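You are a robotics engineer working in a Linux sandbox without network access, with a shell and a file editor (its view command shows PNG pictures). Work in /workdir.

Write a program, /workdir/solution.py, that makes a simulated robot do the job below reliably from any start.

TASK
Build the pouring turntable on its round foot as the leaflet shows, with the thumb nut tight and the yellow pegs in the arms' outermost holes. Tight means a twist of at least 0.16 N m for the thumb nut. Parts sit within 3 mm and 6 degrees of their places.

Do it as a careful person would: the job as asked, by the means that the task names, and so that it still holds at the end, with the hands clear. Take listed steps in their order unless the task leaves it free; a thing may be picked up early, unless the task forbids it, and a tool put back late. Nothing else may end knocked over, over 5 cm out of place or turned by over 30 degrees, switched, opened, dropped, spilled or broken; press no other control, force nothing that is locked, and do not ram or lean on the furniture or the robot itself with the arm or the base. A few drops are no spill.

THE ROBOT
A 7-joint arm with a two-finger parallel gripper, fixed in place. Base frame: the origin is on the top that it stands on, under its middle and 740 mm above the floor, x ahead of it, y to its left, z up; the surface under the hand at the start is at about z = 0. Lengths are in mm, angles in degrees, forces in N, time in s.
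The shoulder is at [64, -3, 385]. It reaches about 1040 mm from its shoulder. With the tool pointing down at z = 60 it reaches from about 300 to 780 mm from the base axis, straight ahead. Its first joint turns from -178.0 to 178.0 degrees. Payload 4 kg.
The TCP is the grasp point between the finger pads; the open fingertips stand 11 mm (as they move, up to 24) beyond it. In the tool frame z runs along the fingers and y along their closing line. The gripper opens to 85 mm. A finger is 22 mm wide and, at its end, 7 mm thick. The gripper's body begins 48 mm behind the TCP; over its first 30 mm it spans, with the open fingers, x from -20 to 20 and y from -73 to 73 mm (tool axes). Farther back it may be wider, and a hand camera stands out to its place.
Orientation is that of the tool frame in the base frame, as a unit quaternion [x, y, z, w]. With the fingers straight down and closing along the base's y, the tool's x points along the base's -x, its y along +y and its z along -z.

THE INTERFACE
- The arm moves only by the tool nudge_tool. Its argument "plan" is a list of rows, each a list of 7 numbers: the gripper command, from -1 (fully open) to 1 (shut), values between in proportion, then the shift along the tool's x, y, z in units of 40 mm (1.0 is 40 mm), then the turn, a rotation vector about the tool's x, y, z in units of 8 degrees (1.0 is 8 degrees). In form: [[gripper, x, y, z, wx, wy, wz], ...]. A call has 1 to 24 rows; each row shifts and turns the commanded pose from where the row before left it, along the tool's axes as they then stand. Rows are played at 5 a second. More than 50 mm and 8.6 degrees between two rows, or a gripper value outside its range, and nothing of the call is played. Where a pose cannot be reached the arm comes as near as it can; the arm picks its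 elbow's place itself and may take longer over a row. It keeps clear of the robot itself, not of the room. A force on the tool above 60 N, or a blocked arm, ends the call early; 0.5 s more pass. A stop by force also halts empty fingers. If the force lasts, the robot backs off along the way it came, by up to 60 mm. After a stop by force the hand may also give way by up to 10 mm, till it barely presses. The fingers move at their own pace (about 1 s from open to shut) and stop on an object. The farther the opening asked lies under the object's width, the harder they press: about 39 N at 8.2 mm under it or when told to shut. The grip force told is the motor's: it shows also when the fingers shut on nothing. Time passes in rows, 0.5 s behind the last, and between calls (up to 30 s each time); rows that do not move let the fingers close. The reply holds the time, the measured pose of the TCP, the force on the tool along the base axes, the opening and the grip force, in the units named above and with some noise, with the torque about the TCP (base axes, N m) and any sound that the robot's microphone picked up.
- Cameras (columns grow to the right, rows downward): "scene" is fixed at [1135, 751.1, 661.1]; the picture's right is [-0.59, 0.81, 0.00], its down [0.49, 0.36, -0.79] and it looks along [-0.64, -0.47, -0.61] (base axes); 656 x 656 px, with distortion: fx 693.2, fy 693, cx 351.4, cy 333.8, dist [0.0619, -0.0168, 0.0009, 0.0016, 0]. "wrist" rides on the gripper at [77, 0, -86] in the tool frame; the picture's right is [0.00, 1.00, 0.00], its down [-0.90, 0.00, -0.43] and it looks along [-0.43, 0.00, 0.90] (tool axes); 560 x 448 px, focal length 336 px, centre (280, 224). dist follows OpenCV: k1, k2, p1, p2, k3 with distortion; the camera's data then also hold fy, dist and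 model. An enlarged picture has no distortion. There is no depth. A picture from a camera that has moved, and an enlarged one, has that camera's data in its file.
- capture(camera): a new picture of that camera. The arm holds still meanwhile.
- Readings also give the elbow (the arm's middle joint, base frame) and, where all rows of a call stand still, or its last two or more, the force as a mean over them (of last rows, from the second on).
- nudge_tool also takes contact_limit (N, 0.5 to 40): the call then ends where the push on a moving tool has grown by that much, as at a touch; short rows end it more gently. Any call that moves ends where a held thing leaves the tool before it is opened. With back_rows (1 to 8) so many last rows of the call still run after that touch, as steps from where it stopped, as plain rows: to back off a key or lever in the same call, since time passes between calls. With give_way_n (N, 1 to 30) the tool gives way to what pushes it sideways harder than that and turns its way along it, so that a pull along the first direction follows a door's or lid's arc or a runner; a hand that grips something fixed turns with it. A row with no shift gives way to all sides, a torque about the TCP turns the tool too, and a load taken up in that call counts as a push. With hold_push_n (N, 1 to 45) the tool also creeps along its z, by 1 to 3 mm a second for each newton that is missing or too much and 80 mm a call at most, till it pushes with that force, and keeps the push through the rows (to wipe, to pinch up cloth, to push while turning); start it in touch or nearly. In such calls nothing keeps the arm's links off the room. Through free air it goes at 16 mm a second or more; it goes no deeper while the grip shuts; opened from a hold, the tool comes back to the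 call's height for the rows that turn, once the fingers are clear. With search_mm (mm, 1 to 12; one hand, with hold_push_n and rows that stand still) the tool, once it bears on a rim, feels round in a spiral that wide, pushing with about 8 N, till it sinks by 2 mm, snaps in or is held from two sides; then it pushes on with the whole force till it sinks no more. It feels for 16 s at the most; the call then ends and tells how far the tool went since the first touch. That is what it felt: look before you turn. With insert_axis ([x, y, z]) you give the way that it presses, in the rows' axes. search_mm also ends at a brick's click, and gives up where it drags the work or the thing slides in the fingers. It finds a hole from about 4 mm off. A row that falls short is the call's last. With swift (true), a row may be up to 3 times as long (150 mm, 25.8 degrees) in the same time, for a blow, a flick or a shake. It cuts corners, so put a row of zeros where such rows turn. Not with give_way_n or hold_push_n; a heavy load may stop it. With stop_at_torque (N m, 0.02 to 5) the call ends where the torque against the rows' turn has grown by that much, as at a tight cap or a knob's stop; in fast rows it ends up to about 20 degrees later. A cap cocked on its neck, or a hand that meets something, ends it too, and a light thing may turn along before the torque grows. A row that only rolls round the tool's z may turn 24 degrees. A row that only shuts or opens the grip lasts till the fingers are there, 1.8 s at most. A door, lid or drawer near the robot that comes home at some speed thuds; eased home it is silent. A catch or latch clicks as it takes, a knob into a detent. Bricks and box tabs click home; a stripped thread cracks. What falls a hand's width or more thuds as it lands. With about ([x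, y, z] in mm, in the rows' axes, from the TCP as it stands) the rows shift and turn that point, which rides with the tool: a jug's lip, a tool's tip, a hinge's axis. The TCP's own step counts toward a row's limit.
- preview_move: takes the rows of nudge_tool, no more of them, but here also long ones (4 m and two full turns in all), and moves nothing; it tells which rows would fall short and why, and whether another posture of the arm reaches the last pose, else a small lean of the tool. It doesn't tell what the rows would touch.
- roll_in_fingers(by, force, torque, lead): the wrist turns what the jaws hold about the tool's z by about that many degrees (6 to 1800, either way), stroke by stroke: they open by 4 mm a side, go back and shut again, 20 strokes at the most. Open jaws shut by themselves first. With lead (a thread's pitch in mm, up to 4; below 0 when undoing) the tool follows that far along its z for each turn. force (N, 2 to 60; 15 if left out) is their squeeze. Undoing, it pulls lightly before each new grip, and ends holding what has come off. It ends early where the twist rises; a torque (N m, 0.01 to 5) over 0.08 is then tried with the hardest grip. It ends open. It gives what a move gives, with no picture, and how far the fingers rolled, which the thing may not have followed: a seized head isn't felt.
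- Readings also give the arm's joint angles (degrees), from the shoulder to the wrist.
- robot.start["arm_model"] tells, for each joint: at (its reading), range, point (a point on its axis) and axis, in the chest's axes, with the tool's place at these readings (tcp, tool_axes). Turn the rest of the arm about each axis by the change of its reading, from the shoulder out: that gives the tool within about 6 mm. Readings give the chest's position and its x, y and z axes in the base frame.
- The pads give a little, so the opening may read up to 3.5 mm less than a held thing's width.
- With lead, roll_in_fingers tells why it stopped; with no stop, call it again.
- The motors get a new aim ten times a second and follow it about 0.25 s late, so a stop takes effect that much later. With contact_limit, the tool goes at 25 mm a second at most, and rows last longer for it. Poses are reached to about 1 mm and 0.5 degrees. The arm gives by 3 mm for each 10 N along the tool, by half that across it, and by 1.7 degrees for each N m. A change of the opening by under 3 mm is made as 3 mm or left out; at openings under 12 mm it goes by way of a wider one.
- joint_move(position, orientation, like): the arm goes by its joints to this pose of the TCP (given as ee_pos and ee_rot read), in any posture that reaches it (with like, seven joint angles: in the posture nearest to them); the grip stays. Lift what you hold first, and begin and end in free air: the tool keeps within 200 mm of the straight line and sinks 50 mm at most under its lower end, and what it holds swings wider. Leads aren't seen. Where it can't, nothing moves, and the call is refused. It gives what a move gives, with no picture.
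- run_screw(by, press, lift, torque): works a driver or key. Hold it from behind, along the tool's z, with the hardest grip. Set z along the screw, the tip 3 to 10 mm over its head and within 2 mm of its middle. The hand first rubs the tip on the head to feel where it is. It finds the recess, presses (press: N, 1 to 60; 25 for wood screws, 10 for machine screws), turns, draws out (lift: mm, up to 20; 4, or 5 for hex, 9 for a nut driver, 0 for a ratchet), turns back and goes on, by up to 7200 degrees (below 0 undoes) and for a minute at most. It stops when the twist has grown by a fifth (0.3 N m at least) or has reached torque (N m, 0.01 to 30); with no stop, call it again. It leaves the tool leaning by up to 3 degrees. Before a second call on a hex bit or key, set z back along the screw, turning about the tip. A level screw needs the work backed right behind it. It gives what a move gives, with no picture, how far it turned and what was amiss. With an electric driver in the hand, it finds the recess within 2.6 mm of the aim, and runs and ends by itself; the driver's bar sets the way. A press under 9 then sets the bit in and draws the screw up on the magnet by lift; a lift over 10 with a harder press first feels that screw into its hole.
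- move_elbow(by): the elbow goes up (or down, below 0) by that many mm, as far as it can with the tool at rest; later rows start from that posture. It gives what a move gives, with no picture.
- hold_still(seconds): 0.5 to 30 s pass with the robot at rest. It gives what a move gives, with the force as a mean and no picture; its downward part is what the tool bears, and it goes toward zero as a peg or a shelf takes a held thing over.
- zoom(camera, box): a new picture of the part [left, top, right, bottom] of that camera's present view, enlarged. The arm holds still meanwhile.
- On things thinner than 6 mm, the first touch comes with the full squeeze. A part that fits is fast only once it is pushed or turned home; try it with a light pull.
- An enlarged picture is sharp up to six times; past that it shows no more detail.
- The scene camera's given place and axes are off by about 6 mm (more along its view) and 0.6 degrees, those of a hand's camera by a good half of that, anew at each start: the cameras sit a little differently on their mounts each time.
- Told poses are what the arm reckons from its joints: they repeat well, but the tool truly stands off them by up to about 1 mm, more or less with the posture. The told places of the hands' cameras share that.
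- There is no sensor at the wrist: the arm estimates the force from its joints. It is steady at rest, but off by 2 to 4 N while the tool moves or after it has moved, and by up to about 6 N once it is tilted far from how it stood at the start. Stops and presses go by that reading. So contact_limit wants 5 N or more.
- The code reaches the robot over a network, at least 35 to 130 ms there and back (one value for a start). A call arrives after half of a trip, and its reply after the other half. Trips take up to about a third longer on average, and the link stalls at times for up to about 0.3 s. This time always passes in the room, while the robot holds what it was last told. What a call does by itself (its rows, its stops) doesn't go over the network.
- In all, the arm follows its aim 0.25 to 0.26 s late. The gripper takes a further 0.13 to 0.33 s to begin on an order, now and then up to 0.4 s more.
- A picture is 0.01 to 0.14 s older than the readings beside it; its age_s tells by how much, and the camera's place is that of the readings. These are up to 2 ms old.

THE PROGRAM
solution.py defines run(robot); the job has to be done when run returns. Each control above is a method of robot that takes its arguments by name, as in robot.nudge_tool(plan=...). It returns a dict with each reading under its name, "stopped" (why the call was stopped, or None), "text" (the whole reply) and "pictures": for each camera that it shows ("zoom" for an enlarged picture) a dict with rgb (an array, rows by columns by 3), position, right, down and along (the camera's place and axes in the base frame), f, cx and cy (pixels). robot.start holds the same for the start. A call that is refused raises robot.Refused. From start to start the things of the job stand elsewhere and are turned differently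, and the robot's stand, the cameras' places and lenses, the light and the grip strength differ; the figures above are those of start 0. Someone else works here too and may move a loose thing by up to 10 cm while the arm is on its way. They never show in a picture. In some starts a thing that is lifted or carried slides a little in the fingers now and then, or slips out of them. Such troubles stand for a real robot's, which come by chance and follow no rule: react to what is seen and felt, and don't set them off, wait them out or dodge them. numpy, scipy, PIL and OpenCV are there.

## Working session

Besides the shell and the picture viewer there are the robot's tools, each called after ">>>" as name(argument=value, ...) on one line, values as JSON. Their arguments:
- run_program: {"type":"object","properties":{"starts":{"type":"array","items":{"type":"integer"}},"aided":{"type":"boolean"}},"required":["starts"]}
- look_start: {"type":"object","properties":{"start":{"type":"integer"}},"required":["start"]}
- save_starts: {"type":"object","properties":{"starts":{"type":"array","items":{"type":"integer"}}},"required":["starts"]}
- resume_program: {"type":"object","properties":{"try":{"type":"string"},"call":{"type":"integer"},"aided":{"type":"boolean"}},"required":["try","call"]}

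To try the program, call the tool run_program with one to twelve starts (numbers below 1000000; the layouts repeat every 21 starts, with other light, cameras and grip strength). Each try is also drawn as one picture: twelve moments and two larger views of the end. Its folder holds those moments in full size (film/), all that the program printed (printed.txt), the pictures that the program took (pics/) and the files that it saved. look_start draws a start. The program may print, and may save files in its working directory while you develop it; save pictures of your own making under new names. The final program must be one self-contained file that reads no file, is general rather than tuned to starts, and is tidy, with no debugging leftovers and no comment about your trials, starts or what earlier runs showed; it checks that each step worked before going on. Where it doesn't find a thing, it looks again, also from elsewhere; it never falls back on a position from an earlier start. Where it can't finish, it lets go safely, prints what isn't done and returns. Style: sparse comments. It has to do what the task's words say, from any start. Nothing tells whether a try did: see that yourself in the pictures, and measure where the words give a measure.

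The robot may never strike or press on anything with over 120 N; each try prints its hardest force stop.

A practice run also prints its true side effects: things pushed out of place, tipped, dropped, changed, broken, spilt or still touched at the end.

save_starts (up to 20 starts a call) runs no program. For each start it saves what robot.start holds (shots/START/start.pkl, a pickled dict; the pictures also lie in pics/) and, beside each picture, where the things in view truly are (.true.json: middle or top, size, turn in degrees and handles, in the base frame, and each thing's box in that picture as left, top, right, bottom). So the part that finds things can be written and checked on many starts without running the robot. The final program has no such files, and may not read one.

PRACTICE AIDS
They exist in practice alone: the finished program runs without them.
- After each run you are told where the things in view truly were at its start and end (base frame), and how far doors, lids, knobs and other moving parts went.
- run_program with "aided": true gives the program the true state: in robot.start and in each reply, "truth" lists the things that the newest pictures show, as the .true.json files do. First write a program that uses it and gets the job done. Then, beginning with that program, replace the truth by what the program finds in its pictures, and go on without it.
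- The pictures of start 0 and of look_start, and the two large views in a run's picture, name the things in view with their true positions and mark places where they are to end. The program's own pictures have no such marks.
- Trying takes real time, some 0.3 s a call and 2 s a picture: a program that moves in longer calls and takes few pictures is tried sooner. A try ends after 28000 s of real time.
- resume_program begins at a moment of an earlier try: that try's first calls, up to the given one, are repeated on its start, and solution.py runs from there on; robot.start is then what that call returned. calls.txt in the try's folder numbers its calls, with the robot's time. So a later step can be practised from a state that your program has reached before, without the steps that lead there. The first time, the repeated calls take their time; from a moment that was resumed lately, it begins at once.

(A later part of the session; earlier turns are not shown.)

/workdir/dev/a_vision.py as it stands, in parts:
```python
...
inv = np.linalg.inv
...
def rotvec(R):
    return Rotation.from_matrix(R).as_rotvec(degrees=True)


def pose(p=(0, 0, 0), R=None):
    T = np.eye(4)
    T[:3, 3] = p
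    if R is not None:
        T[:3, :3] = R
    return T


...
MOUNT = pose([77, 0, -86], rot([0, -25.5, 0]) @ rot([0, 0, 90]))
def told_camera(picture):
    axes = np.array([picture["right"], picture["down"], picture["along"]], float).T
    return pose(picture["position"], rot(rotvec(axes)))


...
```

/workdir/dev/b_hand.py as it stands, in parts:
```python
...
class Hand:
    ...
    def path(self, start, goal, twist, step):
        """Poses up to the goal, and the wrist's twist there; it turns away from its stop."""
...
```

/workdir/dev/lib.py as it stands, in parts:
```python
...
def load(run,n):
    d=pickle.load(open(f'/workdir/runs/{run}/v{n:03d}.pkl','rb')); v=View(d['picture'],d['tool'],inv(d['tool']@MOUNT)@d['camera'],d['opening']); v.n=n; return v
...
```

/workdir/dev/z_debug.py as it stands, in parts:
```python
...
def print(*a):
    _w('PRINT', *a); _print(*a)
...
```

View /workdir/runs/034_start36/film.png

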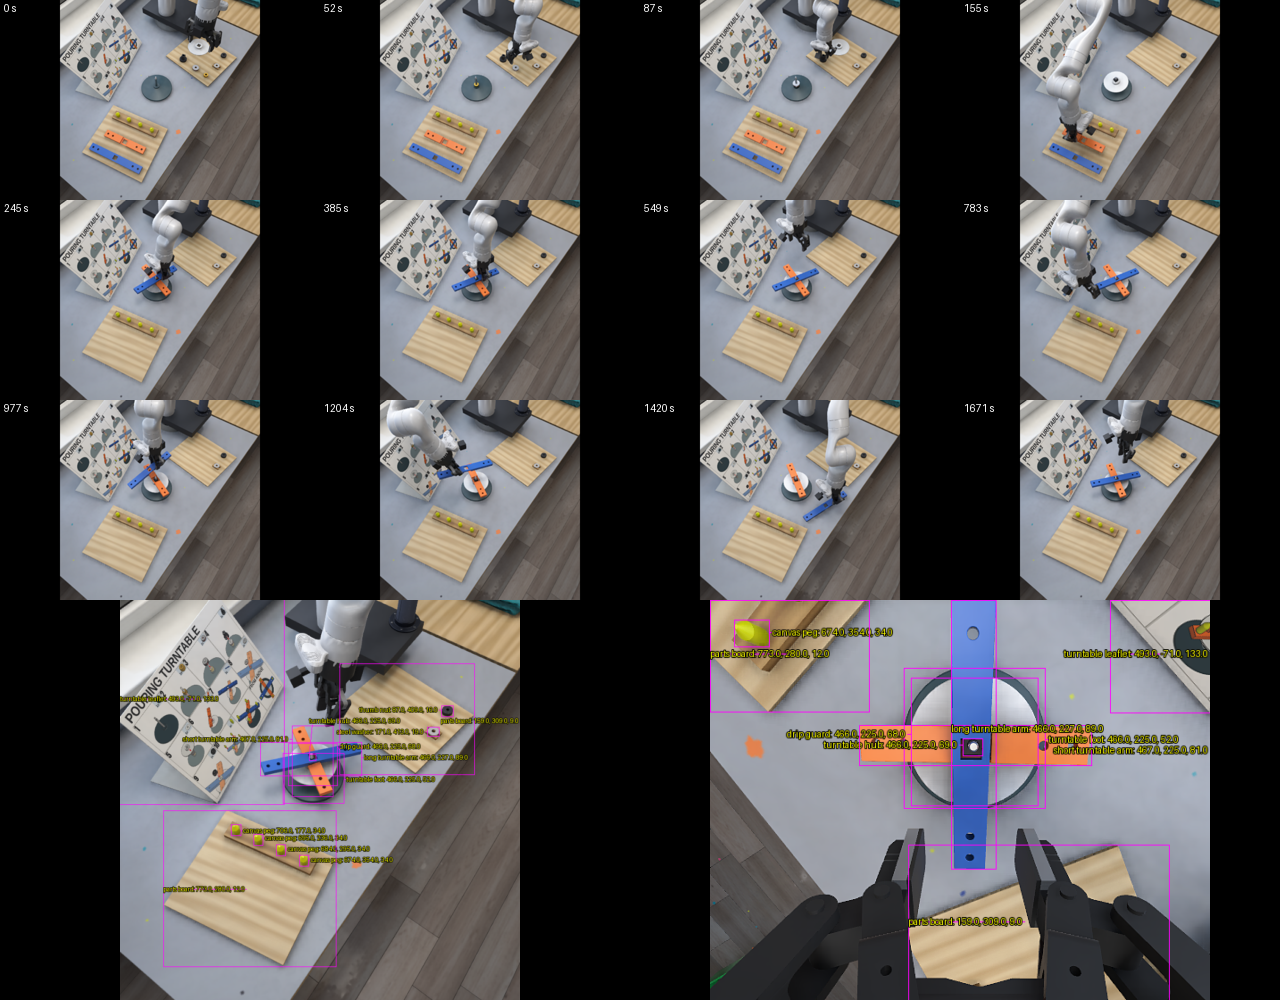

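```bash
cd /workdir; sed -n 272,460p runs/034_start36/log.txt | cut -c1-200
```

```text
* picked short arm 32.9 [-0.43  0.44  1.26] lean 10.0 bend 61.5 part [784.9 285.4  20.9] room 9.2 held lean 10
  >> t 155.0 [786.2, 252.8, 65.0] yaw 100 F [-0.6, 0.9, -1.8] w 32.9 j [21, 79, 11, 27, -11, 63, 84] 
  >> t 158.7 [495.1, 186.4, 144.9] yaw 77 F [-0.7, 1.6, -0.7] w 32.9 j [38, 38, 18, 110, -15, 24, 64] 
  [v34 t=158.7 real=224 off=[-0.63  1.69  5.67] noise=0.066 light=190]
    scan v34 short arm: [507. 218. 130.]@-104=0.27
    fit v34 short arm: [507.11 217.61 130.37] yaw -103.4 tilt 1.3 score 0.85 [1.   0.94 1.   1.   0.29  nan  nan  nan]
    fit v34 short arm: [507.1  217.6  130.36] yaw -103.4 tilt 1.3 score 0.85 [1.   0.94 1.   1.   0.29  nan  nan  nan]
    fit v34 short arm: [507.1  217.61 130.37] yaw -103.4 tilt 1.3 score 0.82 [1.   0.94 1.   1.   0.18  nan  nan  nan]
    fit v34 short arm: [507.85 215.52 124.28] yaw -104.7 tilt 6.8 score 0.52 [0.74 0.38 0.43 0.5  0.56  nan  nan  nan]
    scan v34 short arm: [506. 218. 130.]@-103=0.26
    fit v34 short arm: [506.12 217.73 130.03] yaw -104.1 tilt 2.2 score 0.58 [0.74 0.59 0.7  0.54 0.33  nan  nan  nan]
* held short arm expected [31.75  1.04 15.82] moved [ 0.69 -0.58 -0.34] [-1.13 -0.67  0.01] 0.85
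  [v35 t=158.7 real=225 off=[-0.61  1.81  5.85] noise=0.058 light=202]
    scan v35 spindle: [468. 228. 104.]@0=0.82
    fit v35 spindle: [467.66 227.74 104.  ] yaw -0.0 tilt 0.0 score 0.96 [0.85 1.   1.   1.  ]
  [v36 t=158.7 real=226 off=[-0.6   1.81  5.85] noise=0.061 light=211]
    scan v36 hub's top: [467. 227.  88.]@77=0.56
    fit v36 hub's top: [467.49 227.21  88.11] yaw 75.8 tilt 0.0 score 0.93 [0.86 0.99]
* shank [-0.17 -0.53  0.11] -1.1
  >> t 161.1 [456.4, 196.2, 138.8] yaw 76 F [0.4, 0.7, -1.9] w 32.9 j [41, 37, 16, 115, -16, 20, 62] 
  >> t 162.5 [456.3, 196.1, 133.3] yaw 76 F [-0.3, 0.5, -0.6] w 32.9 j [40, 38, 16, 116, -16, 19, 62] 
  >> t 164.4 [456.6, 195.5, 113.9] yaw 76 F [-0.8, 0.8, 1.2] w 32.9 j [39, 40, 14, 116, -17, 16, 62] !! ["stopped in row 7: the force on the tool changed by as much as was asked; the commanded pose no
* down short arm 0 left [-0.06 -0.42 12.91] short 0
  >> t 169.8 [457.6, 196.9, 114.0] yaw 76 F [-0.9, 1.4, 3.1] w 32.9 j [39, 40, 14, 116, -16, 16, 61] 
  >> t 170.8 [456.7, 196.2, 113.6] yaw 76 F [-1.3, 1.0, -0.7] w 32.9 j [38, 40, 13, 116, -16, 15, 62] !! ["stopped in row 3: the force on the tool changed by as much as was asked; the commanded pose n
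* down short arm 0 left [ 0.04  0.28 12.61] short 0
  >> t 172.4 [456.9, 196.0, 118.5] yaw 76 F [-0.8, 1.4, -1.5] w 32.9 j [39, 39, 14, 116, -15, 17, 61] 
  >> t 173.6 [456.3, 196.1, 112.6] yaw 76 F [-0.8, 1.0, 0.1] w 32.9 j [39, 40, 13, 116, -15, 16, 61] !! ["stopped in row 3: the force on the tool changed by as much as was asked; the commanded pose no
* down short arm 1 left [-0.36  0.18 11.61] short 0
  >> t 179.1 [456.0, 195.3, 110.8] yaw 76 F [-2.6, 1.5, 0.0] w 32.9 j [38, 40, 13, 116, -15, 16, 61] 
  >> t 180.6 [456.2, 195.8, 101.4] yaw 76 F [-2.6, 1.4, 1.0] w 32.9 j [38, 42, 12, 116, -15, 14, 61] !! ["stopped in row 4: the force on the tool changed by as much as was asked; the commanded pose no
* down short arm 1 left [-0.46 -0.12  0.41] short 0
  >> t 181.8 [456.3, 195.8, 101.5] yaw 76 F [-1.5, 1.1, 1.0] w 42.0 j [38, 42, 12, 116, -15, 14, 61] 
  >> t 183.3 [456.2, 196.2, 150.0] yaw 76 F [-1.2, 0.6, -1.3] w 42.0 j [40, 35, 16, 115, -12, 22, 59] 
  [v37 t=183.3 real=289 off=[-0.79  1.89  5.6 ] noise=0.069 light=163]
    scan v37 spindle: [468. 228. 104.]@0=0.83
    fit v37 spindle: [467.46 227.56 104.  ] yaw -0.0 tilt 0.0 score 0.98 [0.95 1.   1.   0.95]
  [v38 t=183.3 real=289 off=[-0.69  1.9   5.69] noise=0.055 light=205]
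    scan v38 short arm: [468. 226.  87.]@77=0.63
    fit v38 short arm: [467.99 227.44  87.55] yaw 76.0 tilt 0.0 score 0.59 [0.54 1.   1.   0.19 0.12 0.78  nan 0.5 ]
    scan v38 short arm: [467. 228.  91.]@77=0.62
    fit v38 short arm: [467.99 227.45  87.63] yaw 76.0 tilt 0.0 score 0.59 [0.54 1.   1.   0.19 0.12 0.75  nan 0.5 ]
    scan v38 short arm: [468. 229.  95.]@77=0.58
    fit v38 short arm: [467.77 227.43  92.46] yaw 76.0 tilt 0.0 score 0.36 [0.77 0.4  0.4  0.07 0.29 0.2   nan  nan]
    scan v38 short arm: [467. 230.  99.]@76=0.49
    fit v38 short arm: [467.95 227.61  90.28] yaw 75.9 tilt 0.0 score 0.31 [0.69 0.35 0.66 0.14 0.18 0.15  nan 0.  ]
    scan v38 short arm: [466. 230. 103.]@77=0.41
    fit v38 short arm: [467.48 227.59  97.63] yaw 77.9 tilt 0.0 score 0.38 [0.42 0.34 0.02 0.76 0.53 0.23  nan  nan]
    scan v38 short arm: [466. 230. 107.]@74=0.33
    fit v38 short arm: [467.42 227.64  99.07] yaw 75.2 tilt 0.0 score 0.38 [0.53 0.41 0.02 0.95 0.29 0.07  nan  nan]
    scan v38 short arm: [465. 228. 111.]@73=0.28
    fit v38 short arm: [467.15 227.44 111.13] yaw 75.5 tilt 0.0 score 0.37 [0.42 0.32 0.26 0.91 0.18 0.15  nan  nan]
    scan v38 short arm: [466. 229. 115.]@72=0.24
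    fit v38 short arm: [467.23 227.56 111.22] yaw 72.3 tilt 0.0 score 0.27 [0.37 0.17 0.02 0.79 0.1  0.17  nan  nan]
* placed short arm [ 0.53 -0.12  0.55] 0.59 [0.54 1.   1.   0.19 0.12 0.78  nan 0.5 ]
* ==== install long arm state_5.pkl t 183.3
    scan v1 long arm: [861. 300.  21.]@-79=0.72 [879. 217.  21.]@-79=0.32
    scan v2 long arm: [370. -52.  21.]@8=0.04 [516. 200.  21.]@87=0.04
  >> t 190.3 [860.3, 299.7, 85.3] yaw 11 F [-1.5, 0.9, 1.1] w 59.8 j [32, 77, 32, 43, -37, 31, 4] 
  >> t 192.2 [887.8, 305.1, 47.2] yaw 11 F [0.1, 0.9, -0.5] w 59.8 j [29, 86, 36, 26, -36, 38, -3] 
  >> t 193.8 [888.1, 305.0, 33.1] yaw 11 F [-1.4, 2.0, 1.1] w 59.8 j [29, 88, 36, 25, -36, 37, -4] 
  >> t 197.3 [788.1, 285.4, 33.3] yaw 11 F [0.3, 1.3, 0.3] w 59.8 j [34, 72, 21, 66, -38, 12, 12] 
  >> t 198.5 [796.4, 286.8, 84.0] yaw 11 F [-1.7, 2.5, 0.8] w 59.8 j [35, 68, 24, 65, -37, 18, 11] 
  >> t 203.9 [771.8, 248.9, 95.2] yaw 101 F [-0.2, 0.7, 0.6] w 84.7 j [21, 77, 12, 26, -13, 69, 85] 
  [v39 t=203.9 real=311 off=[-1.43  1.36  5.65] noise=0.080 light=162]
    scan v39 long arm: [769. 282.  21.]@-79=0.82
    fit v39 long arm: [768.99 282.03  20.57] yaw -79.1 tilt 0.0 score 0.84 [1.   1.   0.21 1.    nan 1.    nan]
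    fit v39 long arm: [768.91 282.18  20.97] yaw -79.1 tilt 0.0 score 0.84 [1.   1.   0.22 1.    nan 1.    nan]
  >> t 206.1 [768.1, 248.3, 174.8] yaw 101 F [-1.4, 2.4, 0.5] w 42.3 j [21, 72, 12, 24, -12, 77, 84] 
  >> t 211.9 [772.7, 250.4, 63.8] yaw 101 F [-0.5, 0.6, 1.3] w 42.3 j [22, 80, 14, 26, -15, 67, 85] 
  [v40 t=211.9 real=319 off=[-1.81  1.61  5.83] noise=0.084 light=170]
    scan v40 long arm: [769. 282.  21.]@-79=0.75
    fit v40 long arm: [768.99 282.06  20.21] yaw -79.1 tilt 0.0 score 0.91 [1.   1.   0.53 1.    nan 1.    nan]
    fit v40 long arm: [768.83 282.33  20.93] yaw -79.1 tilt 0.0 score 0.91 [1.   1.   0.53 1.    nan 1.    nan]
  >> t 213.1 [772.3, 249.6, 63.9] yaw 101 F [0.3, 1.0, 1.0] w 42.3 j [22, 79, 14, 27, -15, 66, 85] 
  >> t 214.6 [771.9, 250.4, 42.4] yaw 101 F [-0.8, 1.4, 0.5] w 42.3 j [21, 81, 13, 25, -15, 66, 85] 
  >> t 215.7 [771.4, 250.3, 34.5] yaw 101 F [-1.5, 1.4, 0.6] w 42.3 j [21, 82, 13, 25, -15, 65, 85] 
  >> t 217.8 [771.5, 250.3, 34.8] yaw 101 F [-1.8, 1.8, 1.4] w 32.9 j [21, 82, 13, 25, -15, 65, 85] 
* picked long arm 32.9 [-0.67  0.35  0.48] lean 7.0 bend 65.3 part [768.8 282.3  20.9] room 2.4 held lean 7
  >> t 219.0 [770.9, 250.6, 63.2] yaw 101 F [-0.1, 2.1, -1.6] w 32.9 j [21, 79, 13, 26, -14, 67, 85] 
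  >> t 224.0 [426.1, 198.7, 144.1] yaw -14 F [-1.4, 1.2, -1.4] w 32.9 j [61, 45, 44, 108, -34, 45, -12] 
  [v41 t=224.0 real=334 off=[ 2.38 -1.15  5.37] noise=0.062 light=193]
    scan v41 long arm: [455. 191. 130.]@167=0.35
    fit v41 long arm: [455.14 191.79 130.59] yaw 166.2 tilt 1.0 score 0.98 [1.   0.94 1.    nan  nan  nan  nan]
    fit v41 long arm: [455.14 191.79 130.6 ] yaw 166.2 tilt 1.0 score 0.98 [1.   0.94 1.    nan  nan  nan  nan]
    fit v41 long arm: [455.14 191.79 130.59] yaw 166.2 tilt 1.0 score 0.98 [1.   0.94 1.    nan  nan  nan  nan]
    fit v41 long arm: [455.14 191.79 130.6 ] yaw 166.2 tilt 1.0 score 0.98 [1.   0.94 1.    nan  nan  nan  nan]
    scan v41 long arm: [455. 192. 131.]@165=0.36
    fit v41 long arm: [455.14 191.79 130.6 ] yaw 166.2 tilt 1.0 score 0.98 [1.   0.94 1.    nan  nan  nan  nan]
* held long arm expected [31.62  0.72 14.93] moved [ 0.34 -0.39 -0.65] [-0.53 -0.38  0.  ] 0.98
  [v42 t=224.0 real=335 off=[ 2.4  -1.12  5.56] noise=0.064 light=173]
    scan v42 spindle: [467. 227. 104.]@0=0.93
    fit v42 spindle: [466.8 227.1 104. ] yaw -0.0 tilt 0.0 score 1.00 [1. 1. 1. 1.]
  [v43 t=224.0 real=336 off=[ 2.4  -1.02  5.55] noise=0.067 light=152]
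    scan v43 hub's top: [467. 227.  88.]@166=0.50
    fit v43 hub's top: [467.02 226.68  87.98] yaw 166.0 tilt 0.0 score 0.83 [0.73 0.93]
* shank [ 0.22 -0.42 -0.02] -0.04
  >> t 226.2 [435.6, 237.3, 138.5] yaw -15 F [-1.5, 0.6, -0.4] w 32.9 j [64, 48, 44, 103, -36, 47, -17] 
  >> t 227.7 [436.0, 236.7, 131.7] yaw -14 F [-1.3, -0.1, 0.3] w 32.9 j [63, 48, 43, 103, -36, 46, -16] 
  >> t 230.0 [436.6, 236.0, 110.8] yaw -14 F [-1.8, -0.5, 0.6] w 32.9 j [61, 50, 41, 104, -38, 43, -15] !! ["stopped in row 8: the force on the tool changed by as much as was asked; the commanded pose
* down long arm 0 left [ 0.5  -0.49 10.64] short 0
  >> t 235.3 [435.9, 236.5, 110.4] yaw -14 F [-0.2, 0.5, 2.2] w 32.9 j [62, 50, 41, 104, -37, 43, -16] 
  >> t 236.6 [435.9, 236.5, 106.6] yaw -14 F [-0.1, 0.9, -0.4] w 32.5 j [61, 50, 40, 104, -37, 42, -16] !! ["stopped in row 3: the force on the tool changed by as much as was asked; the commanded pose
* down long arm 0 left [-0.2   0.01  6.44] short 0
  >> t 238.1 [436.2, 235.7, 112.1] yaw -14 F [-0.5, 0.8, -0.7] w 32.5 j [61, 50, 40, 104, -37, 43, -16] 
  >> t 239.5 [436.4, 237.0, 106.1] yaw -14 F [-0.7, 0.5, -0.3] w 32.5 j [61, 50, 40, 104, -37, 42, -15] !! ["stopped in row 4: the force on the tool changed by as much as was asked; the commanded pose
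* down long arm 1 left [0.3  0.51 5.94] short 0
  >> t 244.9 [437.0, 237.0, 105.1] yaw -14 F [-0.5, 1.0, 3.3] w 32.5 j [61, 50, 39, 104, -37, 41, -16] 
  >> t 246.1 [437.3, 237.1, 104.7] yaw -14 F [-0.7, -0.5, 1.5] w 32.5 j [61, 50, 39, 104, -37, 41, -16] !! ["stopped in row 3: the force on the tool changed by as much as was asked; the commanded pose
* down long arm 1 left [1.2  0.61 4.54] short 0
  >> t 247.6 [437.9, 236.8, 109.1] yaw -15 F [-2.8, 0.0, -0.7] w 32.5 j [61, 50, 39, 104, -37, 42, -17] 
  >> t 248.9 [438.2, 237.5, 104.7] yaw -15 F [-1.5, 0.3, 0.5] w 32.5 j [60, 50, 39, 105, -37, 40, -17] !! ["stopped in row 4: the force on the tool changed by as much as was asked; the commanded pose 
* down long arm 2 left [1.46 1.03 4.54] short 0
  >> t 254.3 [438.1, 237.9, 104.3] yaw -15 F [0.1, 1.3, 3.2] w 31.8 j [60, 50, 38, 105, -37, 40, -17] 
  >> t 255.4 [438.0, 237.9, 104.2] yaw -15 F [-0.3, 1.0, 0.6] w 31.8 j [60, 50, 38, 105, -37, 39, -17] !! ["stopped in row 3: the force on the tool changed by as much as was asked; the commanded pose 
* down long arm 2 left [1.26 1.43 4.04] short 0
  >> t 257.0 [436.8, 238.0, 108.7] yaw -13 F [0.1, 1.0, -1.6] w 31.8 j [61, 49, 38, 105, -36, 40, -16] 
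  >> t 258.3 [437.0, 238.0, 104.1] yaw -13 F [-0.7, 0.7, 0.2] w 31.8 j [60, 50, 38, 105, -36, 39, -16] !! ["stopped in row 4: the force on the tool changed by as much as was asked; the commanded pose 
* down long arm 3 left [1.55 1.52 3.94] short 0
  >> t 263.7 [437.1, 237.3, 103.9] yaw -13 F [-2.1, 1.6, 4.7] w 31.8 j [60, 50, 37, 105, -36, 39, -16] 
  >> t 264.8 [437.1, 237.3, 103.8] yaw -13 F [-1.5, 1.1, 0.8] w 31.8 j [60, 49, 37, 105, -36, 38, -16] !! ["stopped in row 2: the force on the tool changed by as much as was asked; the commanded pose 
* down long arm 3 left [1.65 0.82 3.64] short 0
  >> t 266.3 [437.3, 236.4, 108.6] yaw -14 F [-1.2, 2.5, -2.5] w 31.8 j [60, 49, 38, 105, -36, 39, -17] 
  >> t 267.6 [437.6, 236.8, 104.3] yaw -14 F [-1.4, 2.2, 1.3] w 31.8 j [60, 49, 37, 105, -36, 39, -17] !! ["stopped in row 4: the force on the tool changed by as much as was asked; the commanded pose 
* down long arm 4 left [1.94 0.82 4.14] short 0
  >> t 273.0 [437.1, 236.9, 103.9] yaw -14 F [-0.4, 1.0, 5.1] w 31.8 j [60, 50, 37, 105, -35, 39, -18] 
  >> t 274.0 [437.0, 236.9, 103.8] yaw -14 F [0.6, -0.5, 1.1] w 31.8 j [60, 49, 37, 105, -35, 38, -18] !! ["stopped in row 2: the force on the tool changed by as much as was asked; the commanded pose 
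* down long arm 4 left [1.34 0.92 3.64] short 0
  >> t 275.6 [438.3, 237.6, 108.6] yaw -14 F [-0.2, -0.8, -1.8] w 31.8 j [60, 49, 37, 105, -35, 39, -18] 
  >> t 276.7 [438.0, 237.7, 107.2] yaw -14 F [-0.7, 0.2, -1.0] w 31.8 j [60, 49, 37, 105, -35, 39, -18] !! ["stopped in row 3: the force on the tool changed by as much as was asked; the commanded pose
* down long arm 5 left [1.46 0.71 7.04] short 0
  >> t 282.0 [437.1, 237.1, 105.2] yaw -14 F [-0.6, 1.5, 0.8] w 31.8 j [59, 50, 36, 104, -34, 40, -19] 
  >> t 283.2 [437.9, 237.7, 104.2] yaw -14 F [-1.7, 0.1, 1.9] w 31.8 j [59, 49, 36, 104, -34, 39, -19] !! ["stopped in row 3: the force on the tool changed by as much as was asked; the commanded pose 
* down long arm 5 left [1.36 0.71 4.04] short 0
  >> t 284.7 [438.1, 236.2, 110.0] yaw -13 F [-0.9, 0.1, -1.2] w 31.8 j [59, 49, 36, 104, -33, 40, -18] 
  >> t 285.8 [438.0, 236.7, 107.3] yaw -13 F [-1.5, 0.7, 1.3] w 31.8 j [59, 49, 36, 104, -33, 40, -18] !! ["stopped in row 3: the force on the tool changed by as much as was asked; the commanded pose 
* down long arm 6 left [0.87 0.92 7.14] short 0
  >> t 291.2 [437.8, 236.2, 105.0] yaw -13 F [-1.1, 0.3, 0.8] w 31.8 j [59, 49, 36, 104, -33, 40, -19] 
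  >> t 292.3 [438.3, 236.5, 104.5] yaw -13 F [-1.2, 0.7, 0.2] w 31.8 j [59, 49, 36, 104, -33, 40, -19] !! ["stopped in row 3: the force on the tool changed by as much as was asked; the commanded pose 
* down long arm 6 left [1.17 0.72 4.34] short 0
  >> t 293.9 [436.4, 237.8, 109.7] yaw -15 F [-2.2, -0.4, -0.2] w 31.8 j [59, 49, 36, 104, -33, 41, -21] 
  >> t 295.1 [436.1, 237.8, 104.2] yaw -15 F [-1.6, 1.1, 1.6] w 31.8 j [59, 49, 36, 104, -33, 39, -20] !! ["stopped in row 4: the force on the tool changed by as much as was asked; the commanded pose 
* down long arm 7 left [1.02 0.57 4.04] short 0
  >> t 300.5 [436.0, 237.7, 104.0] yaw -15 F [-2.1, 1.0, 4.6] w 31.8 j [59, 49, 35, 104, -33, 39, -21] 
  >> t 301.6 [436.1, 237.5, 103.8] yaw -15 F [-1.3, 0.3, 1.0] w 31.8 j [59, 49, 35, 105, -33, 38, -21] !! ["stopped in row 2: the force on the tool changed by as much as was asked; the commanded pose 
* down long arm 7 left [1.02 0.27 3.64] short 0
PRINT long arm: the long arm did not go down
  >> t 303.0 [434.7, 237.1, 175.2] yaw -15 F [-1.5, 0.0, -2.0] w 31.8 j [62, 41, 40, 103, -27, 47, -25] 
  >> t 304.7 [426.2, 196.3, 142.7] yaw -14 F [-2.1, 1.5, 0.5] w 31.8 j [58, 42, 38, 110, -30, 39, -17] 
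  [v44 t=304.7 real=596 off=[ 2.04 -1.12  5.62] noise=0.063 light=181]
    scan v44 long arm: [453. 190. 130.]@165=0.28
    fit v44 long arm: [456.96 189.56 130.41] yaw 166.2 tilt 5.9 score 0.36 [0.67 0.27 0.14  nan  nan  nan  nan]
    fit v44 long arm: [452.93 190.62 130.66] yaw 166.6 tilt 8.5 score 0.66 [0.93 0.59 0.45  nan  nan  nan  nan]
    fit v44 long arm: [452.92 190.62 130.63] yaw 166.6 tilt 8.4 score 0.66 [0.92 0.59 0.45  nan  nan  nan  nan]
    fit v44 long arm: [452.93 190.62 130.65] yaw 166.6 tilt 8.5 score 0.66 [0.92 0.59 0.45  nan  nan  nan  nan]
    scan v44 long arm: [453. 191. 131.]@165=0.27
    fit v44 long arm: [452.94 190.62 130.69] yaw 166.6 tilt 8.5 score 0.66 [0.93 0.59 0.45  nan  nan  nan  nan]
    scan v44 long arm: [453. 191. 131.]@164=0.23
    fit v44 long arm: [452.41 190.73 130.97] yaw 165.6 tilt 1.8 score 0.33 [0.69 0.17 0.14  nan  nan  nan  nan]
    scan v44 long arm: [453. 191. 131.]@166=0.32
    fit v44 long arm: [452.95 190.62 130.7 ] yaw 166.6 tilt 8.5 score 0.66 [0.93 0.59 0.45  nan  nan  nan  nan]
    scan v44 long arm: [452. 191. 131.]@163=0.20
    fit v44 long arm: [452.22 190.81 131.29] yaw 164.5 tilt 8.1 score 0.47 [0.66 0.11 0.66  nan  nan  nan  nan]
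    scan v44 long arm: [453. 191. 131.]@166=0.35
    fit v44 long arm: [452.94 190.62 130.7 ] yaw 166.6 tilt 8.5 score 0.66 [0.93 0.59 0.45  nan  nan  nan  nan]
* held long arm expected [31.96  0.33 14.28] moved [-3.32 -0.5  -0.9 ] [-2.54  7.33  0.05] 0.66
  [v45 t=304.7 real=600 off=[ 2.05 -1.12  5.62] noise=0.062 light=175]
    scan v45 spindle: [467. 227. 104.]@0=0.95
    fit v45 spindle: [466.93 226.85 104.  ] yaw -0.0 tilt 0.0 score 1.00 [1. 1. 1. 1.]
  [v46 t=304.7 real=601 off=[ 2.05 -1.12  5.62] noise=0.064 light=169]
    scan v46 hub's top: [467. 227.  88.]@159=0.56
    fit v46 hub's top: [467.35 227.    88.01] yaw 159.4 tilt 0.0 score 0.88 [0.82 0.94]
* shank [0.42 0.16 0.01] -6.65
  >> t 307.4 [442.5, 238.3, 141.9] yaw -21 F [-2.1, -0.5, -1.3] w 31.8 j [52, 46, 35, 99, -34, 51, -22] 
  >> t 309.0 [442.3, 237.7, 134.9] yaw -21 F [-0.9, 0.6, -1.6] w 31.8 j [52, 47, 34, 99, -34, 51, -22] 
  >> t 311.1 [442.3, 237.2, 112.0] yaw -21 F [-2.8, -0.5, 1.0] w 31.8 j [51, 49, 33, 99, -35, 48, -21] !! ["stopped in row 8: the force on the tool changed by as much as was asked; the commanded pose 
* down long arm 0 left [ 0.02 -0.43  8.95] short 0
  >> t 316.5 [442.0, 237.7, 111.5] yaw -21 F [-2.2, 0.1, 4.5] w 31.8 j [50, 49, 32, 100, -35, 47, -20] 
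  >> t 317.6 [441.7, 237.8, 110.7] yaw -21 F [-1.8, 0.6, -0.7] w 31.8 j [50, 49, 32, 100, -35, 47, -20] !! ["stopped in row 3: the force on the tool changed by as much as was asked; the commanded pose
* down long arm 0 left [-0.58  0.17  7.65] short 0
  >> t 319.1 [442.2, 237.2, 116.0] yaw -21 F [-1.7, 1.3, -2.7] w 31.8 j [50, 49, 32, 99, -34, 48, -21] 
  >> t 320.3 [442.9, 237.7, 112.0] yaw -21 F [-1.9, -0.4, -0.4] w 31.8 j [50, 49, 32, 99, -35, 48, -21] !! ["stopped in row 3: the force on the tool changed by as much as was asked; the commanded pose
* down long arm 1 left [0.62 0.07 8.95] short 0
  >> t 325.7 [442.1, 237.8, 109.4] yaw -22 F [-1.3, 0.0, -1.7] w 31.8 j [50, 49, 31, 100, -35, 47, -21] 
  >> t 327.0 [442.0, 238.6, 105.7] yaw -22 F [-2.9, -0.4, 1.9] w 31.8 j [50, 49, 31, 100, -35, 47, -21] !! ["stopped in row 4: the force on the tool changed by as much as was asked; the commanded pose
* down long arm 1 left [-0.28  0.97  2.65] short 0
  >> t 328.1 [442.0, 238.6, 105.6] yaw -22 F [-2.6, -0.1, 1.2] w 42.3 j [50, 49, 31, 100, -35, 47, -21] 
  >> t 329.7 [441.8, 237.8, 150.6] yaw -22 F [-1.8, 0.3, -0.1] w 42.3 j [51, 45, 33, 99, -31, 52, -24] 
  [v47 t=329.7 real=660 off=[ 2.88 -2.01  5.16] noise=0.069 light=122]
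```

```bash
cd /workdir; for r in runs/034_start* runs/019_start* runs/020_start*; do [ -f $r/log.txt ] || continue; echo "$r $(grep -m1 calibration $r/log.txt | cut -c15-62) | G: $(grep 'down drip' $r/log.txt | awk '{gsub(/[\[\]]/," "); printf "%s ", $(NF-2)}') | S: $(grep 'down short' $r/log.txt | awk '{gsub(/[\[\]]/," "); printf "%s ", $(NF-2)}') | L: $(grep '\* down long' $r/log.txt | head -8| awk '{gsub(/[\[\]]/," "); printf "%s ", $(NF-2)}')"; done; cat dev/mont.py
```

```text
runs/034_start30 [  2.94  -1.9    5.31  -0.27  -0.13  -0.12 411.4 | G: 0.87  | S: 0.02  | L: 0.47 
runs/034_start31 [  1.29  -0.32   5.18   0.14  -0.25  -0.14 469.4 | G: 0.43  | S: 0.36  | L: 0.42 
runs/034_start32 [  1.     0.6   -1.05   0.56  -0.15  -0.08 405.2 | G: 0.01  | S: -0.27  | L: -0.24 
runs/034_start33 [ -1.2    0.76   1.83   0.2    0.1    0.06 436.6 | G: 0.68  | S: 0.15  | L: 5.83 0.03 
runs/034_start34 [  2.4    2.28   7.01   0.02  -0.05  -0.08 461.9 | G: 0.84  | S: 0.72  | L: 0.56 
runs/034_start35 [  2.96  -1.51   3.84  -0.06  -0.15  -0.11 412.8 | G: -0.02  | S: -0.91  | L: 10.57 5.47 4.47 -0.53 
runs/034_start36 [ -4.68  -0.94  -9.85  -0.22  -0.08   0.04 465.4 | G: 26.84 0.14  | S: 12.91 12.61 11.61 0.41  | L: 10.64 6.44 5.94 4.54 4.54 4.04 3.94 3.64 
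runs/034_start37 [ -2.88  -3.99   3.37  -0.09   0.17   0.13 447.2 | G: 0.06  | S: -0.51  | L: -0.07 
runs/034_start38 [ -0.04   5.39   3.18  -0.16   0.11   0.07 434.2 | G: 0.58  | S: 0.07  | L: 11.73 -0.07 
runs/034_start39 [  0.35   2.89  -4.75  -0.22  -0.02  -0.01 413.4 | G: 0.1  | S: -0.11  | L: 5.42 -0.48 
runs/034_start40 [  1.71  -1.33   2.48  -0.38  -0.04  -0.05 433.9 | G: -0.01  | S: -0.58  | L: 0.15 
runs/034_start42 [  0.32   0.81  -1.33  -0.23   0.11   0.04 436.1 | G: -0.18  | S: -0.86  | L: -0.69 
runs/019_start10 [  0.33   3.04   8.4    0.05  -0.08  -0.04 469.0 | G: 0.19  | S: 0.45  | L: 4.88 -0.22 
runs/019_start11 [  2.62   4.13   7.05   0.28   0.31   0.11 405.4 | G: 0.16  | S: 1.8  | L: 5.68 5.38 5.48 5.48 5.58 5.38 5.18 -0.22 
runs/019_start12 [  0.01   2.25  -2.79   0.06  -0.21  -0.1  435.9 | G: 0.71  | S: -0.  | L: 0.55 
runs/019_start13 [ -0.24  -2.88   2.38   0.07   0.27   0.14 477.0 | G: 0.57  | S: 0.35  | L: 0.16 
runs/019_start14 [  0.32   2.45  -0.81   0.02  -0.05  -0.01 412.6 | G: 10.33 0.53  | S: 0.06  | L: 11.01 5.91 5.61 -0.29 
runs/019_start16 [  0.96  -1.17  -1.71  -0.08  -0.02  -0.03 446.7 | G: -0.1  | S: -0.16  | L: 0.12 
runs/020_start17 [  2.13   5.15   9.58   0.02   0.06   0.   434.6 | G: 0.66  | S: 0.54  | L: 11.4 0.5 
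runs/020_start18 [  1.84   3.04  -2.71  -0.12   0.11   0.01 412.4 | G: 0.99  | S: 0.42  | L: 5.63 -0.17 
runs/020_start19 [ -1.43  -0.27  -3.35   0.14  -0.03   0.01 434.5 | G:  | S:  | L: 
runs/020_start21 [  3.23  -0.52   4.6    0.17  -0.24  -0.16 436.6 | G: 0.71  | S: 0.02  | L: 8.86 8.56 8.66 8.46 8.46 7.96 7.86 6.76 
runs/020_start22 [ -1.54   1.41  -0.44  -0.02  -0.18  -0.08 451.1 | G: 1.16  | S: 0.11  | L: 11.72 0.22 
runs/020_start23 [ -1.74  -2.59  -3.23  -0.11   0.04   0.05 409.5 | G: 0.66  | S: 0.01  | L: 5.71 5.41 5.31 5.31 5.61 5.41 5.61 5.31 
runs/020_start24 [  0.93   5.83  -5.55   0.03   0.    -0.01 478.5 | G: 30.27 4.67 4.67 4.37  | S: 0.17  | L: 11.58 6.28 6.28 0.68 
runs/020_start25 [ -2.91   3.1   -3.08   0.08  -0.12  -0.01 400.6 | G: 0.57  | S: -0.36  | L: 10.27 5.47 5.47 5.27 5.27 -0.23 
runs/020_start26 [ -0.39  -0.21   0.05  -0.37  -0.1   -0.03 423.4 | G: -0.2  | S: -0.5  | L: 4.79 -0.61 
runs/020_start27 [  1.13  -2.4   -0.88   0.19   0.05   0.01 467.9 | G: 0.29  | S: 0.35  | L: 0.24 
runs/020_start28 [  0.61   3.14  -1.55   0.11   0.17   0.06 419.7 | G: 0.55  | S: 0.56  | L: 0.51 
runs/020_start29 [  2.02  -1.45  -0.43  -0.14  -0.27  -0.15 425.7 | G: 0.54  | S: -0.08  | L: -0.48 
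import sys
from PIL import Image
def mont(files,out,cols=3,w=560):
    ims=[Image.open(f).convert('RGB') if isinstance(f,str) else Image.fromarray(f) for f in files]
    ims=[m.resize((w,int(m.height*w/m.width))) for m in ims]
    h=max(m.height for m in ims)
    W=Image.new('RGB',(cols*w,h*((len(ims)+cols-1)//cols)))
    for i,m in enumerate(ims): W.paste(m,((i%cols)*w,(i//cols)*h))
    W.save(out)
if __name__=='__main__':
    mont(sys.argv[4:],sys.argv[1],int(sys.argv[2]),int(sys.argv[3]))
```

```bash
cd /workdir; cat > dev/t40.py <<'E'
import re,glob,sys,numpy as np,pickle
from scipy.spatial.transform import Rotation as Ro
np.set_printoptions(suppress=True,precision=2,linewidth=200)
for r in sorted(glob.glob('runs/034_*')+glob.glob('runs/020_*')+glob.glob('runs/019_*')):
    A=[];b=[]
    for l in open(r+'/log.txt'):
        m=re.search(r'\[v(\d+) .*off=\[([^\]]*)\]',l)
        if m and int(m[1])<70:
            try: T=pickle.load(open(f'{r}/v{int(m[1]):03d}.pkl','rb'))['tool']
            except Exception as e: continue
            A.append(np.c_[np.eye(3),T[:3,:3]]); b.append(np.array(m[2].split(),float))
    if not A: continue
    A=np.vstack(A);b=np.concatenate(b)
    x=np.linalg.lstsq(A,b,rcond=None)[0]
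    B=b.reshape(-1,3)
    print(r,'base',x[:3],'tool',x[3:],'res',(A@x-b).reshape(-1,3).std(0),'plain',B.std(0))
E
python3 dev/t40.py; cat start0/pics/000_wrist.json; ls runs/034_start36/pics | head -5; cat runs/034_start36/pics/$(ls runs/034_start36/pics | grep json | grep -v true | head -1)
```

```text
runs/019_start10 base [-0.17  0.83  0.43] tool [ 0.21 -0.02  0.17] res [0.15 0.13 0.19] plain [0.18 0.15 0.18]
runs/019_start11 base [-0.43 -0.54 -0.08] tool [ 0.19  0.03 -0.07] res [0.14 0.13 0.17] plain [0.16 0.15 0.17]
runs/019_start12 base [-0.15 -1.04 -0.17] tool [ 0.15  0.13 -0.35] res [0.14 0.17 0.2 ] plain [0.15 0.2  0.2 ]
runs/019_start13 base [-0.19  1.06  0.42] tool [ 0.21 -0.07  0.37] res [0.17 0.16 0.16] plain [0.21 0.17 0.16]
runs/019_start14 base [ 0.84 -0.26  0.65] tool [0.16 0.15 0.45] res [0.12 0.18 0.15] plain [0.13 0.21 0.15]
runs/019_start16 base [-0.88  0.26  0.12] tool [0.24 0.16 0.03] res [0.19 0.16 0.15] plain [0.2  0.24 0.15]
runs/020_start17 base [-0.1   1.08  0.22] tool [-0.54 -0.02 -0.08] res [0.16 0.16 0.16] plain [0.23 0.3  0.16]
runs/020_start18 base [ 0.73 -0.33  0.54] tool [0.24 0.07 0.34] res [0.15 0.17 0.21] plain [0.16 0.2  0.21]
runs/020_start19 base [-0.04 -0.74  0.28] tool [0.15 0.   0.23] res [0.17 0.18 0.18] plain [0.18 0.19 0.18]
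runs/020_start21 base [ 0.58 -0.7  -0.03] tool [ 0.24  0.12 -0.13] res [0.16 0.17 0.16] plain [0.18 0.21 0.17]
runs/020_start22 base [-0.54  0.66  0.44] tool [0.22 0.01 0.33] res [0.14 0.15 0.16] plain [0.16 0.18 0.16]
runs/020_start23 base [-0.73 -0.15  0.32] tool [ 0.15 -0.02  0.21] res [0.16 0.18 0.14] plain [0.17 0.18 0.14]
runs/020_start24 base [-0.18  0.76  0.24] tool [-0.89  0.01 -0.32] res [0.15 0.13 0.16] plain [0.38 0.39 0.19]
runs/020_start25 base [-0.94  0.19  1.14] tool [0.24 0.06 1.09] res [0.13 0.15 0.2 ] plain [0.17 0.18 0.2 ]
runs/020_start26 base [0.65 0.36 1.04] tool [0.23 0.01 0.98] res [0.16 0.18 0.17] plain [0.18 0.21 0.17]
runs/020_start27 base [-0.07 -0.72 -0.3 ] tool [ 0.13  0.09 -0.25] res [0.11 0.14 0.2 ] plain [0.11 0.17 0.2 ]
runs/020_start28 base [ 0.05  0.69 -0.09] tool [ 0.13 -0.02 -0.23] res [0.14 0.15 0.16] plain [0.15 0.16 0.16]
runs/020_start29 base [ 0.95 -0.39  0.45] tool [ 0.19 -0.25  0.33] res [0.16 0.15 0.18] plain [0.22 0.16 0.18]
runs/034_start30 base [0.35 0.77 0.57] tool [0.17 0.02 0.41] res [0.18 0.14 0.14] plain [0.18 0.17 0.14]
runs/034_start31 base [-1.01 -0.02  0.14] tool [0.16 0.02 0.09] res [0.16 0.14 0.17] plain [0.17 0.15 0.17]
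runs/034_start32 base [0.48 1.02 0.11] tool [0.19 0.05 0.13] res [0.16 0.14 0.18] plain [0.17 0.17 0.18]
runs/034_start33 base [-0.76 -0.59 -0.14] tool [ 0.09  0.11 -0.24] res [0.15 0.17 0.16] plain [0.16 0.18 0.16]
runs/034_start34 base [-0.57  0.65 -0.04] tool [ 0.25  0.08 -0.08] res [0.16 0.16 0.23] plain [0.17 0.2  0.24]
runs/034_start35 base [0.16 1.15 0.22] tool [ 0.15  0.02 -0.02] res [0.17 0.17 0.19] plain [0.18 0.18 0.19]
runs/034_start36 base [-0.44 -1.02 -0.1 ] tool [ 2.81  0.03 -5.7 ] res [0.13 0.11 0.16] plain [1.64 1.67 0.26]
runs/034_start37 base [-0.29  0.77 -0.11] tool [ 0.18  0.05 -0.28] res [0.14 0.12 0.15] plain [0.16 0.14 0.15]
runs/034_start38 base [-0.7   1.   -0.88] tool [-0.48 -0.01 -1.28] res [0.18 0.16 0.16] plain [0.24 0.3  0.16]
runs/034_start39 base [ 0.15 -1.17 -0.05] tool [ 0.18 -0.02 -0.16] res [0.14 0.14 0.18] plain [0.16 0.16 0.19]
runs/034_start40 base [ 0.91 -0.2  -0.18] tool [ 0.11  0.08 -0.3 ] res [0.13 0.15 0.18] plain [0.16 0.15 0.18]
runs/034_start42 base [0.1  0.71 0.05] tool [ 0.18  0.12 -0.02] res [0.14 0.15 0.2 ] plain [0.15 0.19 0.2 ]
{"position": [189.1, 367.7, 414.1], "right": [0.0007, 1.0, 0.0011], "down": [0.9026, -0.001, 0.4305], "along": [0.4305, 0.0007, -0.9026], "f": 335.5, "cx": 280.0, "cy": 224.0, "age_s": 0.053}000_scene.json
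000_scene.png
000_wrist.json
000_wrist.png
002_wrist.json
{"position": [908.9, 613.7, 959.3], "right": [-0.581, 0.8139, 0.0], "down": [0.7171, 0.5119, -0.473], "along": [-0.385, -0.2748, -0.881], "f": 697.9, "cx": 351.4, "cy": 333.8, "fy": 697.7, "dist": [0.0619, -0.0168, 0.0009, 0.0016, 0], "model": "radial", "age_s": 0.095}
```

```bash
cd /workdir; cat > dev/t41.py <<'E'
import re,glob,sys,json,numpy as np,pickle
sys.path.insert(0,'dev')
from a_vision import *
np.set_printoptions(suppress=True,precision=2,linewidth=200)
for f in sorted(glob.glob('shots/*/start.pkl')):
    s=pickle.load(open(f,'rb')); p=s['pictures']['wrist']
    T=pose(s['ee_pos'],Rotation.from_quat(s['ee_rot']).as_matrix())
    M=inv(T)@told_camera(p)
    print(f,M[:3,3],rotvec(M[:3,:3]@MOUNT[:3,:3].T),p['f'],p['cx'],p['cy'],p['rgb'].shape,p.get('dist'),s['ee_rot'])
seen=set()
for r in sorted(glob.glob('runs/0[1-3]*_*')):
    n=r.split('start')[1]
    if n in seen or int(n)<20: continue
    try: p=json.load(open(r+'/pics/000_wrist.json'))
    except Exception: continue
    seen.add(n)
    C=told_camera(p); R=np.diag([-1,1,-1.])
    print(r,rotvec(R.T@C[:3,:3]@MOUNT[:3,:3].T),p['f'],p['cx'],p['cy'],p.get('dist'))
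E
python3 dev/t41.py; head -c 1500 runs/034_start36/calls.txt
```

```text
shots/0/start.pkl [ 77.7   0.1 -85.8] [-0.06  0.    0.04] 335.5 280.0 224.0 (448, 560, 3) None [0.0, 1.0, 0.0, 0.0]
shots/1/start.pkl [ 76.4   0.6 -86. ] [ 0.04 -0.1  -0.01] 335.5 280.0 224.0 (448, 560, 3) None [0.0, 1.0, 0.0, 0.0]
shots/10/start.pkl [ 76.6  -0.9 -85.9] [-0.12 -0.01  0.01] 335.5 280.0 224.0 (448, 560, 3) None [0.0, 1.0, 0.0, 0.0]
shots/11/start.pkl [ 76.4   0.6 -85.9] [0.05 0.04 0.01] 335.5 280.0 224.0 (448, 560, 3) None [0.0, 1.0, 0.0, 0.0]
shots/12/start.pkl [ 76.8   0.9 -86. ] [ 0.   -0.1   0.05] 335.5 280.0 224.0 (448, 560, 3) None [0.0, 1.0, 0.0, 0.0]
shots/13/start.pkl [ 76.7  -1.1 -86. ] [-0.05  0.08 -0.05] 335.5 280.0 224.0 (448, 560, 3) None [0.0, 1.0, 0.0, 0.0]
shots/14/start.pkl [ 77.6   0.2 -86.1] [-0.04 -0.1   0.05] 335.5 280.0 224.0 (448, 560, 3) None [0.0, 1.0, 0.0, 0.0]
shots/15/start.pkl [ 75.9  -0.5 -86. ] [0.09 0.04 0.1 ] 335.5 280.0 224.0 (448, 560, 3) None [0.0, 1.0, 0.0, 0.0]
shots/16/start.pkl [ 76.1  -0.4 -85.9] [ 0.   -0.02  0.05] 335.5 280.0 224.0 (448, 560, 3) None [0.0, 1.0, 0.0, 0.0]
shots/17/start.pkl [ 77.5  -1.1 -85.5] [ 0.09  0.04 -0.  ] 335.5 280.0 224.0 (448, 560, 3) None [0.0, 1.0, 0.0, 0.0]
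shots/18/start.pkl [ 77.7   0.1 -85.8] [-0.11  0.    0.04] 335.5 280.0 224.0 (448, 560, 3) None [0.0, 1.0, 0.0, 0.0]
shots/19/start.pkl [ 76.9    1.02 -86.  ] [ 0.09 -0.11 -0.02] 335.5 280.0 224.0 (448, 560, 3) None [0.001, 1.0, 0.001, 0.0]
shots/2/start.pkl [ 77.9   -0.37 -85.8 ] [-0.13  0.06  0.01] 335.5 280.0 224.0 (448, 560, 3) None [0.0, 1.0, -0.001, 0.0]
shots/3/start.pkl [ 76.1  -0.6 -85.9] [ 0.02 -0.06  0.08] 335.5 280.0 224.0 (448, 560, 3) None [0.0, 1.0, 0.0, 0.0]
shots/4/start.pkl [ 75.3    0.04 -86.  ] [0.09 0.02 0.08] 335.5 280.0 224.0 (448, 560, 3) None [0.0, 1.0, 0.002, 0.0]
shots/5/start.pkl [ 78.13   0.2  -86.26] [-0.01  0.14 -0.06] 335.5 280.0 224.0 (448, 560, 3) None [0.0, 1.0, 0.0, 0.001]
shots/6/start.pkl [ 77.2  -0.8 -86. ] [0.04 0.12 0.02] 335.5 280.0 224.0 (448, 560, 3) None [0.0, 1.0, 0.0, 0.0]
shots/7/start.pkl [ 77.    1.1 -85.9] [ 0.04  0.05 -0.01] 335.5 280.0 224.0 (448, 560, 3) None [0.0, 1.0, 0.0, 0.0]
shots/8/start.pkl [ 77.5   0.8 -86. ] [0.08 0.08 0.  ] 335.5 280.0 224.0 (448, 560, 3) None [0.0, 1.0, 0.0, 0.0]
shots/9/start.pkl [ 77.5   0.9 -85.6] [ 0.05 -0.02 -0.01] 335.5 280.0 224.0 (448, 560, 3) None [0.0, 1.0, 0.0, 0.0]
runs/020_start21 [ 0.06 -0.04  0.07] 335.5 280.0 224.0 None
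runs/020_start22 [-0.01  0.04 -0.  ] 335.5 280.0 224.0 None
runs/020_start23 [-0.06  0.03  0.02] 335.5 280.0 224.0 None
runs/020_start24 [-0.07  0.04  0.07] 335.5 280.0 224.0 None
runs/020_start25 [0.   0.08 0.03] 335.5 280.0 224.0 None
runs/020_start26 [-0.02 -0.    0.01] 335.5 280.0 224.0 None
runs/020_start27 [ 0.08 -0.01  0.05] 335.5 280.0 224.0 None
runs/020_start28 [-0.12 -0.03 -0.02] 335.5 280.0 224.0 None
runs/020_start29 [-0.04 -0.01 -0.14] 335.5 280.0 224.0 None
runs/034_start30 [-0.07  0.06 -0.06] 335.5 280.0 224.0 None
runs/034_start31 [-0.04  0.03  0.27] 335.5 280.0 224.0 None
runs/034_start32 [0.17 0.03 0.07] 335.5 280.0 224.0 None
runs/034_start33 [-0.01 -0.17 -0.  ] 335.5 280.0 224.0 None
runs/034_start34 [ 0.06 -0.05 -0.02] 335.5 280.0 224.0 None
runs/034_start35 [-0.02 -0.07  0.04] 335.5 280.0 224.0 None
runs/034_start36 [-0.03  0.11 -0.05] 335.5 280.0 224.0 None
runs/034_start37 [-0.03 -0.08  0.01] 335.5 280.0 224.0 None
runs/034_start38 [ 0.05  0.03 -0.08] 335.5 280.0 224.0 None
runs/034_start39 [ 0.02 -0.04 -0.06] 335.5 280.0 224.0 None
runs/034_start40 [-0.02 -0.02  0.01] 335.5 280.0 224.0 None
runs/034_start42 [-0.04  0.1   0.02] 335.5 280.0 224.0 None
1 3.6 s nudge_tool
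2 3.6 s capture
3 6.6 s nudge_tool
4 6.7 s capture
5 10.2 s nudge_tool
6 10.3 s zoom
7 13.7 s nudge_tool
8 13.8 s zoom
9 17.4 s nudge_tool
10 17.4 s zoom
11 21.1 s nudge_tool
12 21.1 s zoom
13 25.8 s nudge_tool
14 25.9 s zoom
15 27.5 s nudge_tool
16 27.6 s zoom
17 28.6 s nudge_tool
18 30.0 s nudge_tool
19 31.2 s nudge_tool
20 32.6 s nudge_tool
21 33.9 s nudge_tool
22 37.3 s nudge_tool
23 37.4 s zoom
24 37.5 s zoom
25 39.0 s nudge_tool
26 40.5 s nudge_tool
27 44.9 s nudge_tool
28 46.1 s nudge_tool
29 48.0 s nudge_tool
30 48.1 s zoom
31 48.2 s zoom
32 51.8 s nudge_tool
33 51.8 s zoom
34 53.5 s nudge_tool
35 53.5 s zoom
36 54.5 s nudge_tool
37 56.0 s nudge_tool
38 57.1 s nudge_tool
39 58.8 s nudge_tool
40 60.2 s nudge_tool
41 63.4 s nudge_tool
42 63.4 s zoom
43 63.6 s zoom
44 65.0 s nudge_tool
45 66.6 s nudge_tool
46 68.5 s nudge_tool
47 70.3 s nudge_tool
48 74.1 s nudge_tool
49 75.2 s nudge_tool
50 77.2 s nudge_tool
51 77.2 s zoom
52 77.4 s zoom
53 81.1 s nudge_tool
54 81.2 s zoom
55 83.6 s nudge_tool
56 83.7 s zoom
57 85.2 s nudge_tool
58 86.6 s nudge_tool
59 87.8 s nudge_tool
60 89.3 s nudge_tool
61 90.7 s nudge_tool
62 94.3 s nudge_tool
63 94.3 s zoom
64 94.6 s zoom
65 96.0 s nudge_tool
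66 97.4 s nudge_tool
67 101.2 s nudge_tool
68 102.4 s nudge_tool
69 104.0 s nudge_tool
70 104.0 s zoom
71 104.2 s zoom
72 109.0 s nudge_tool
73 109.1 s zoom
74 111.0 s nudge_tool
75 111.0 s zoom
76 112.4 s nudge_tool
77 113.8 s nudge_tool
78 115.0 s nudge_tool
79 116.9 s nu
```

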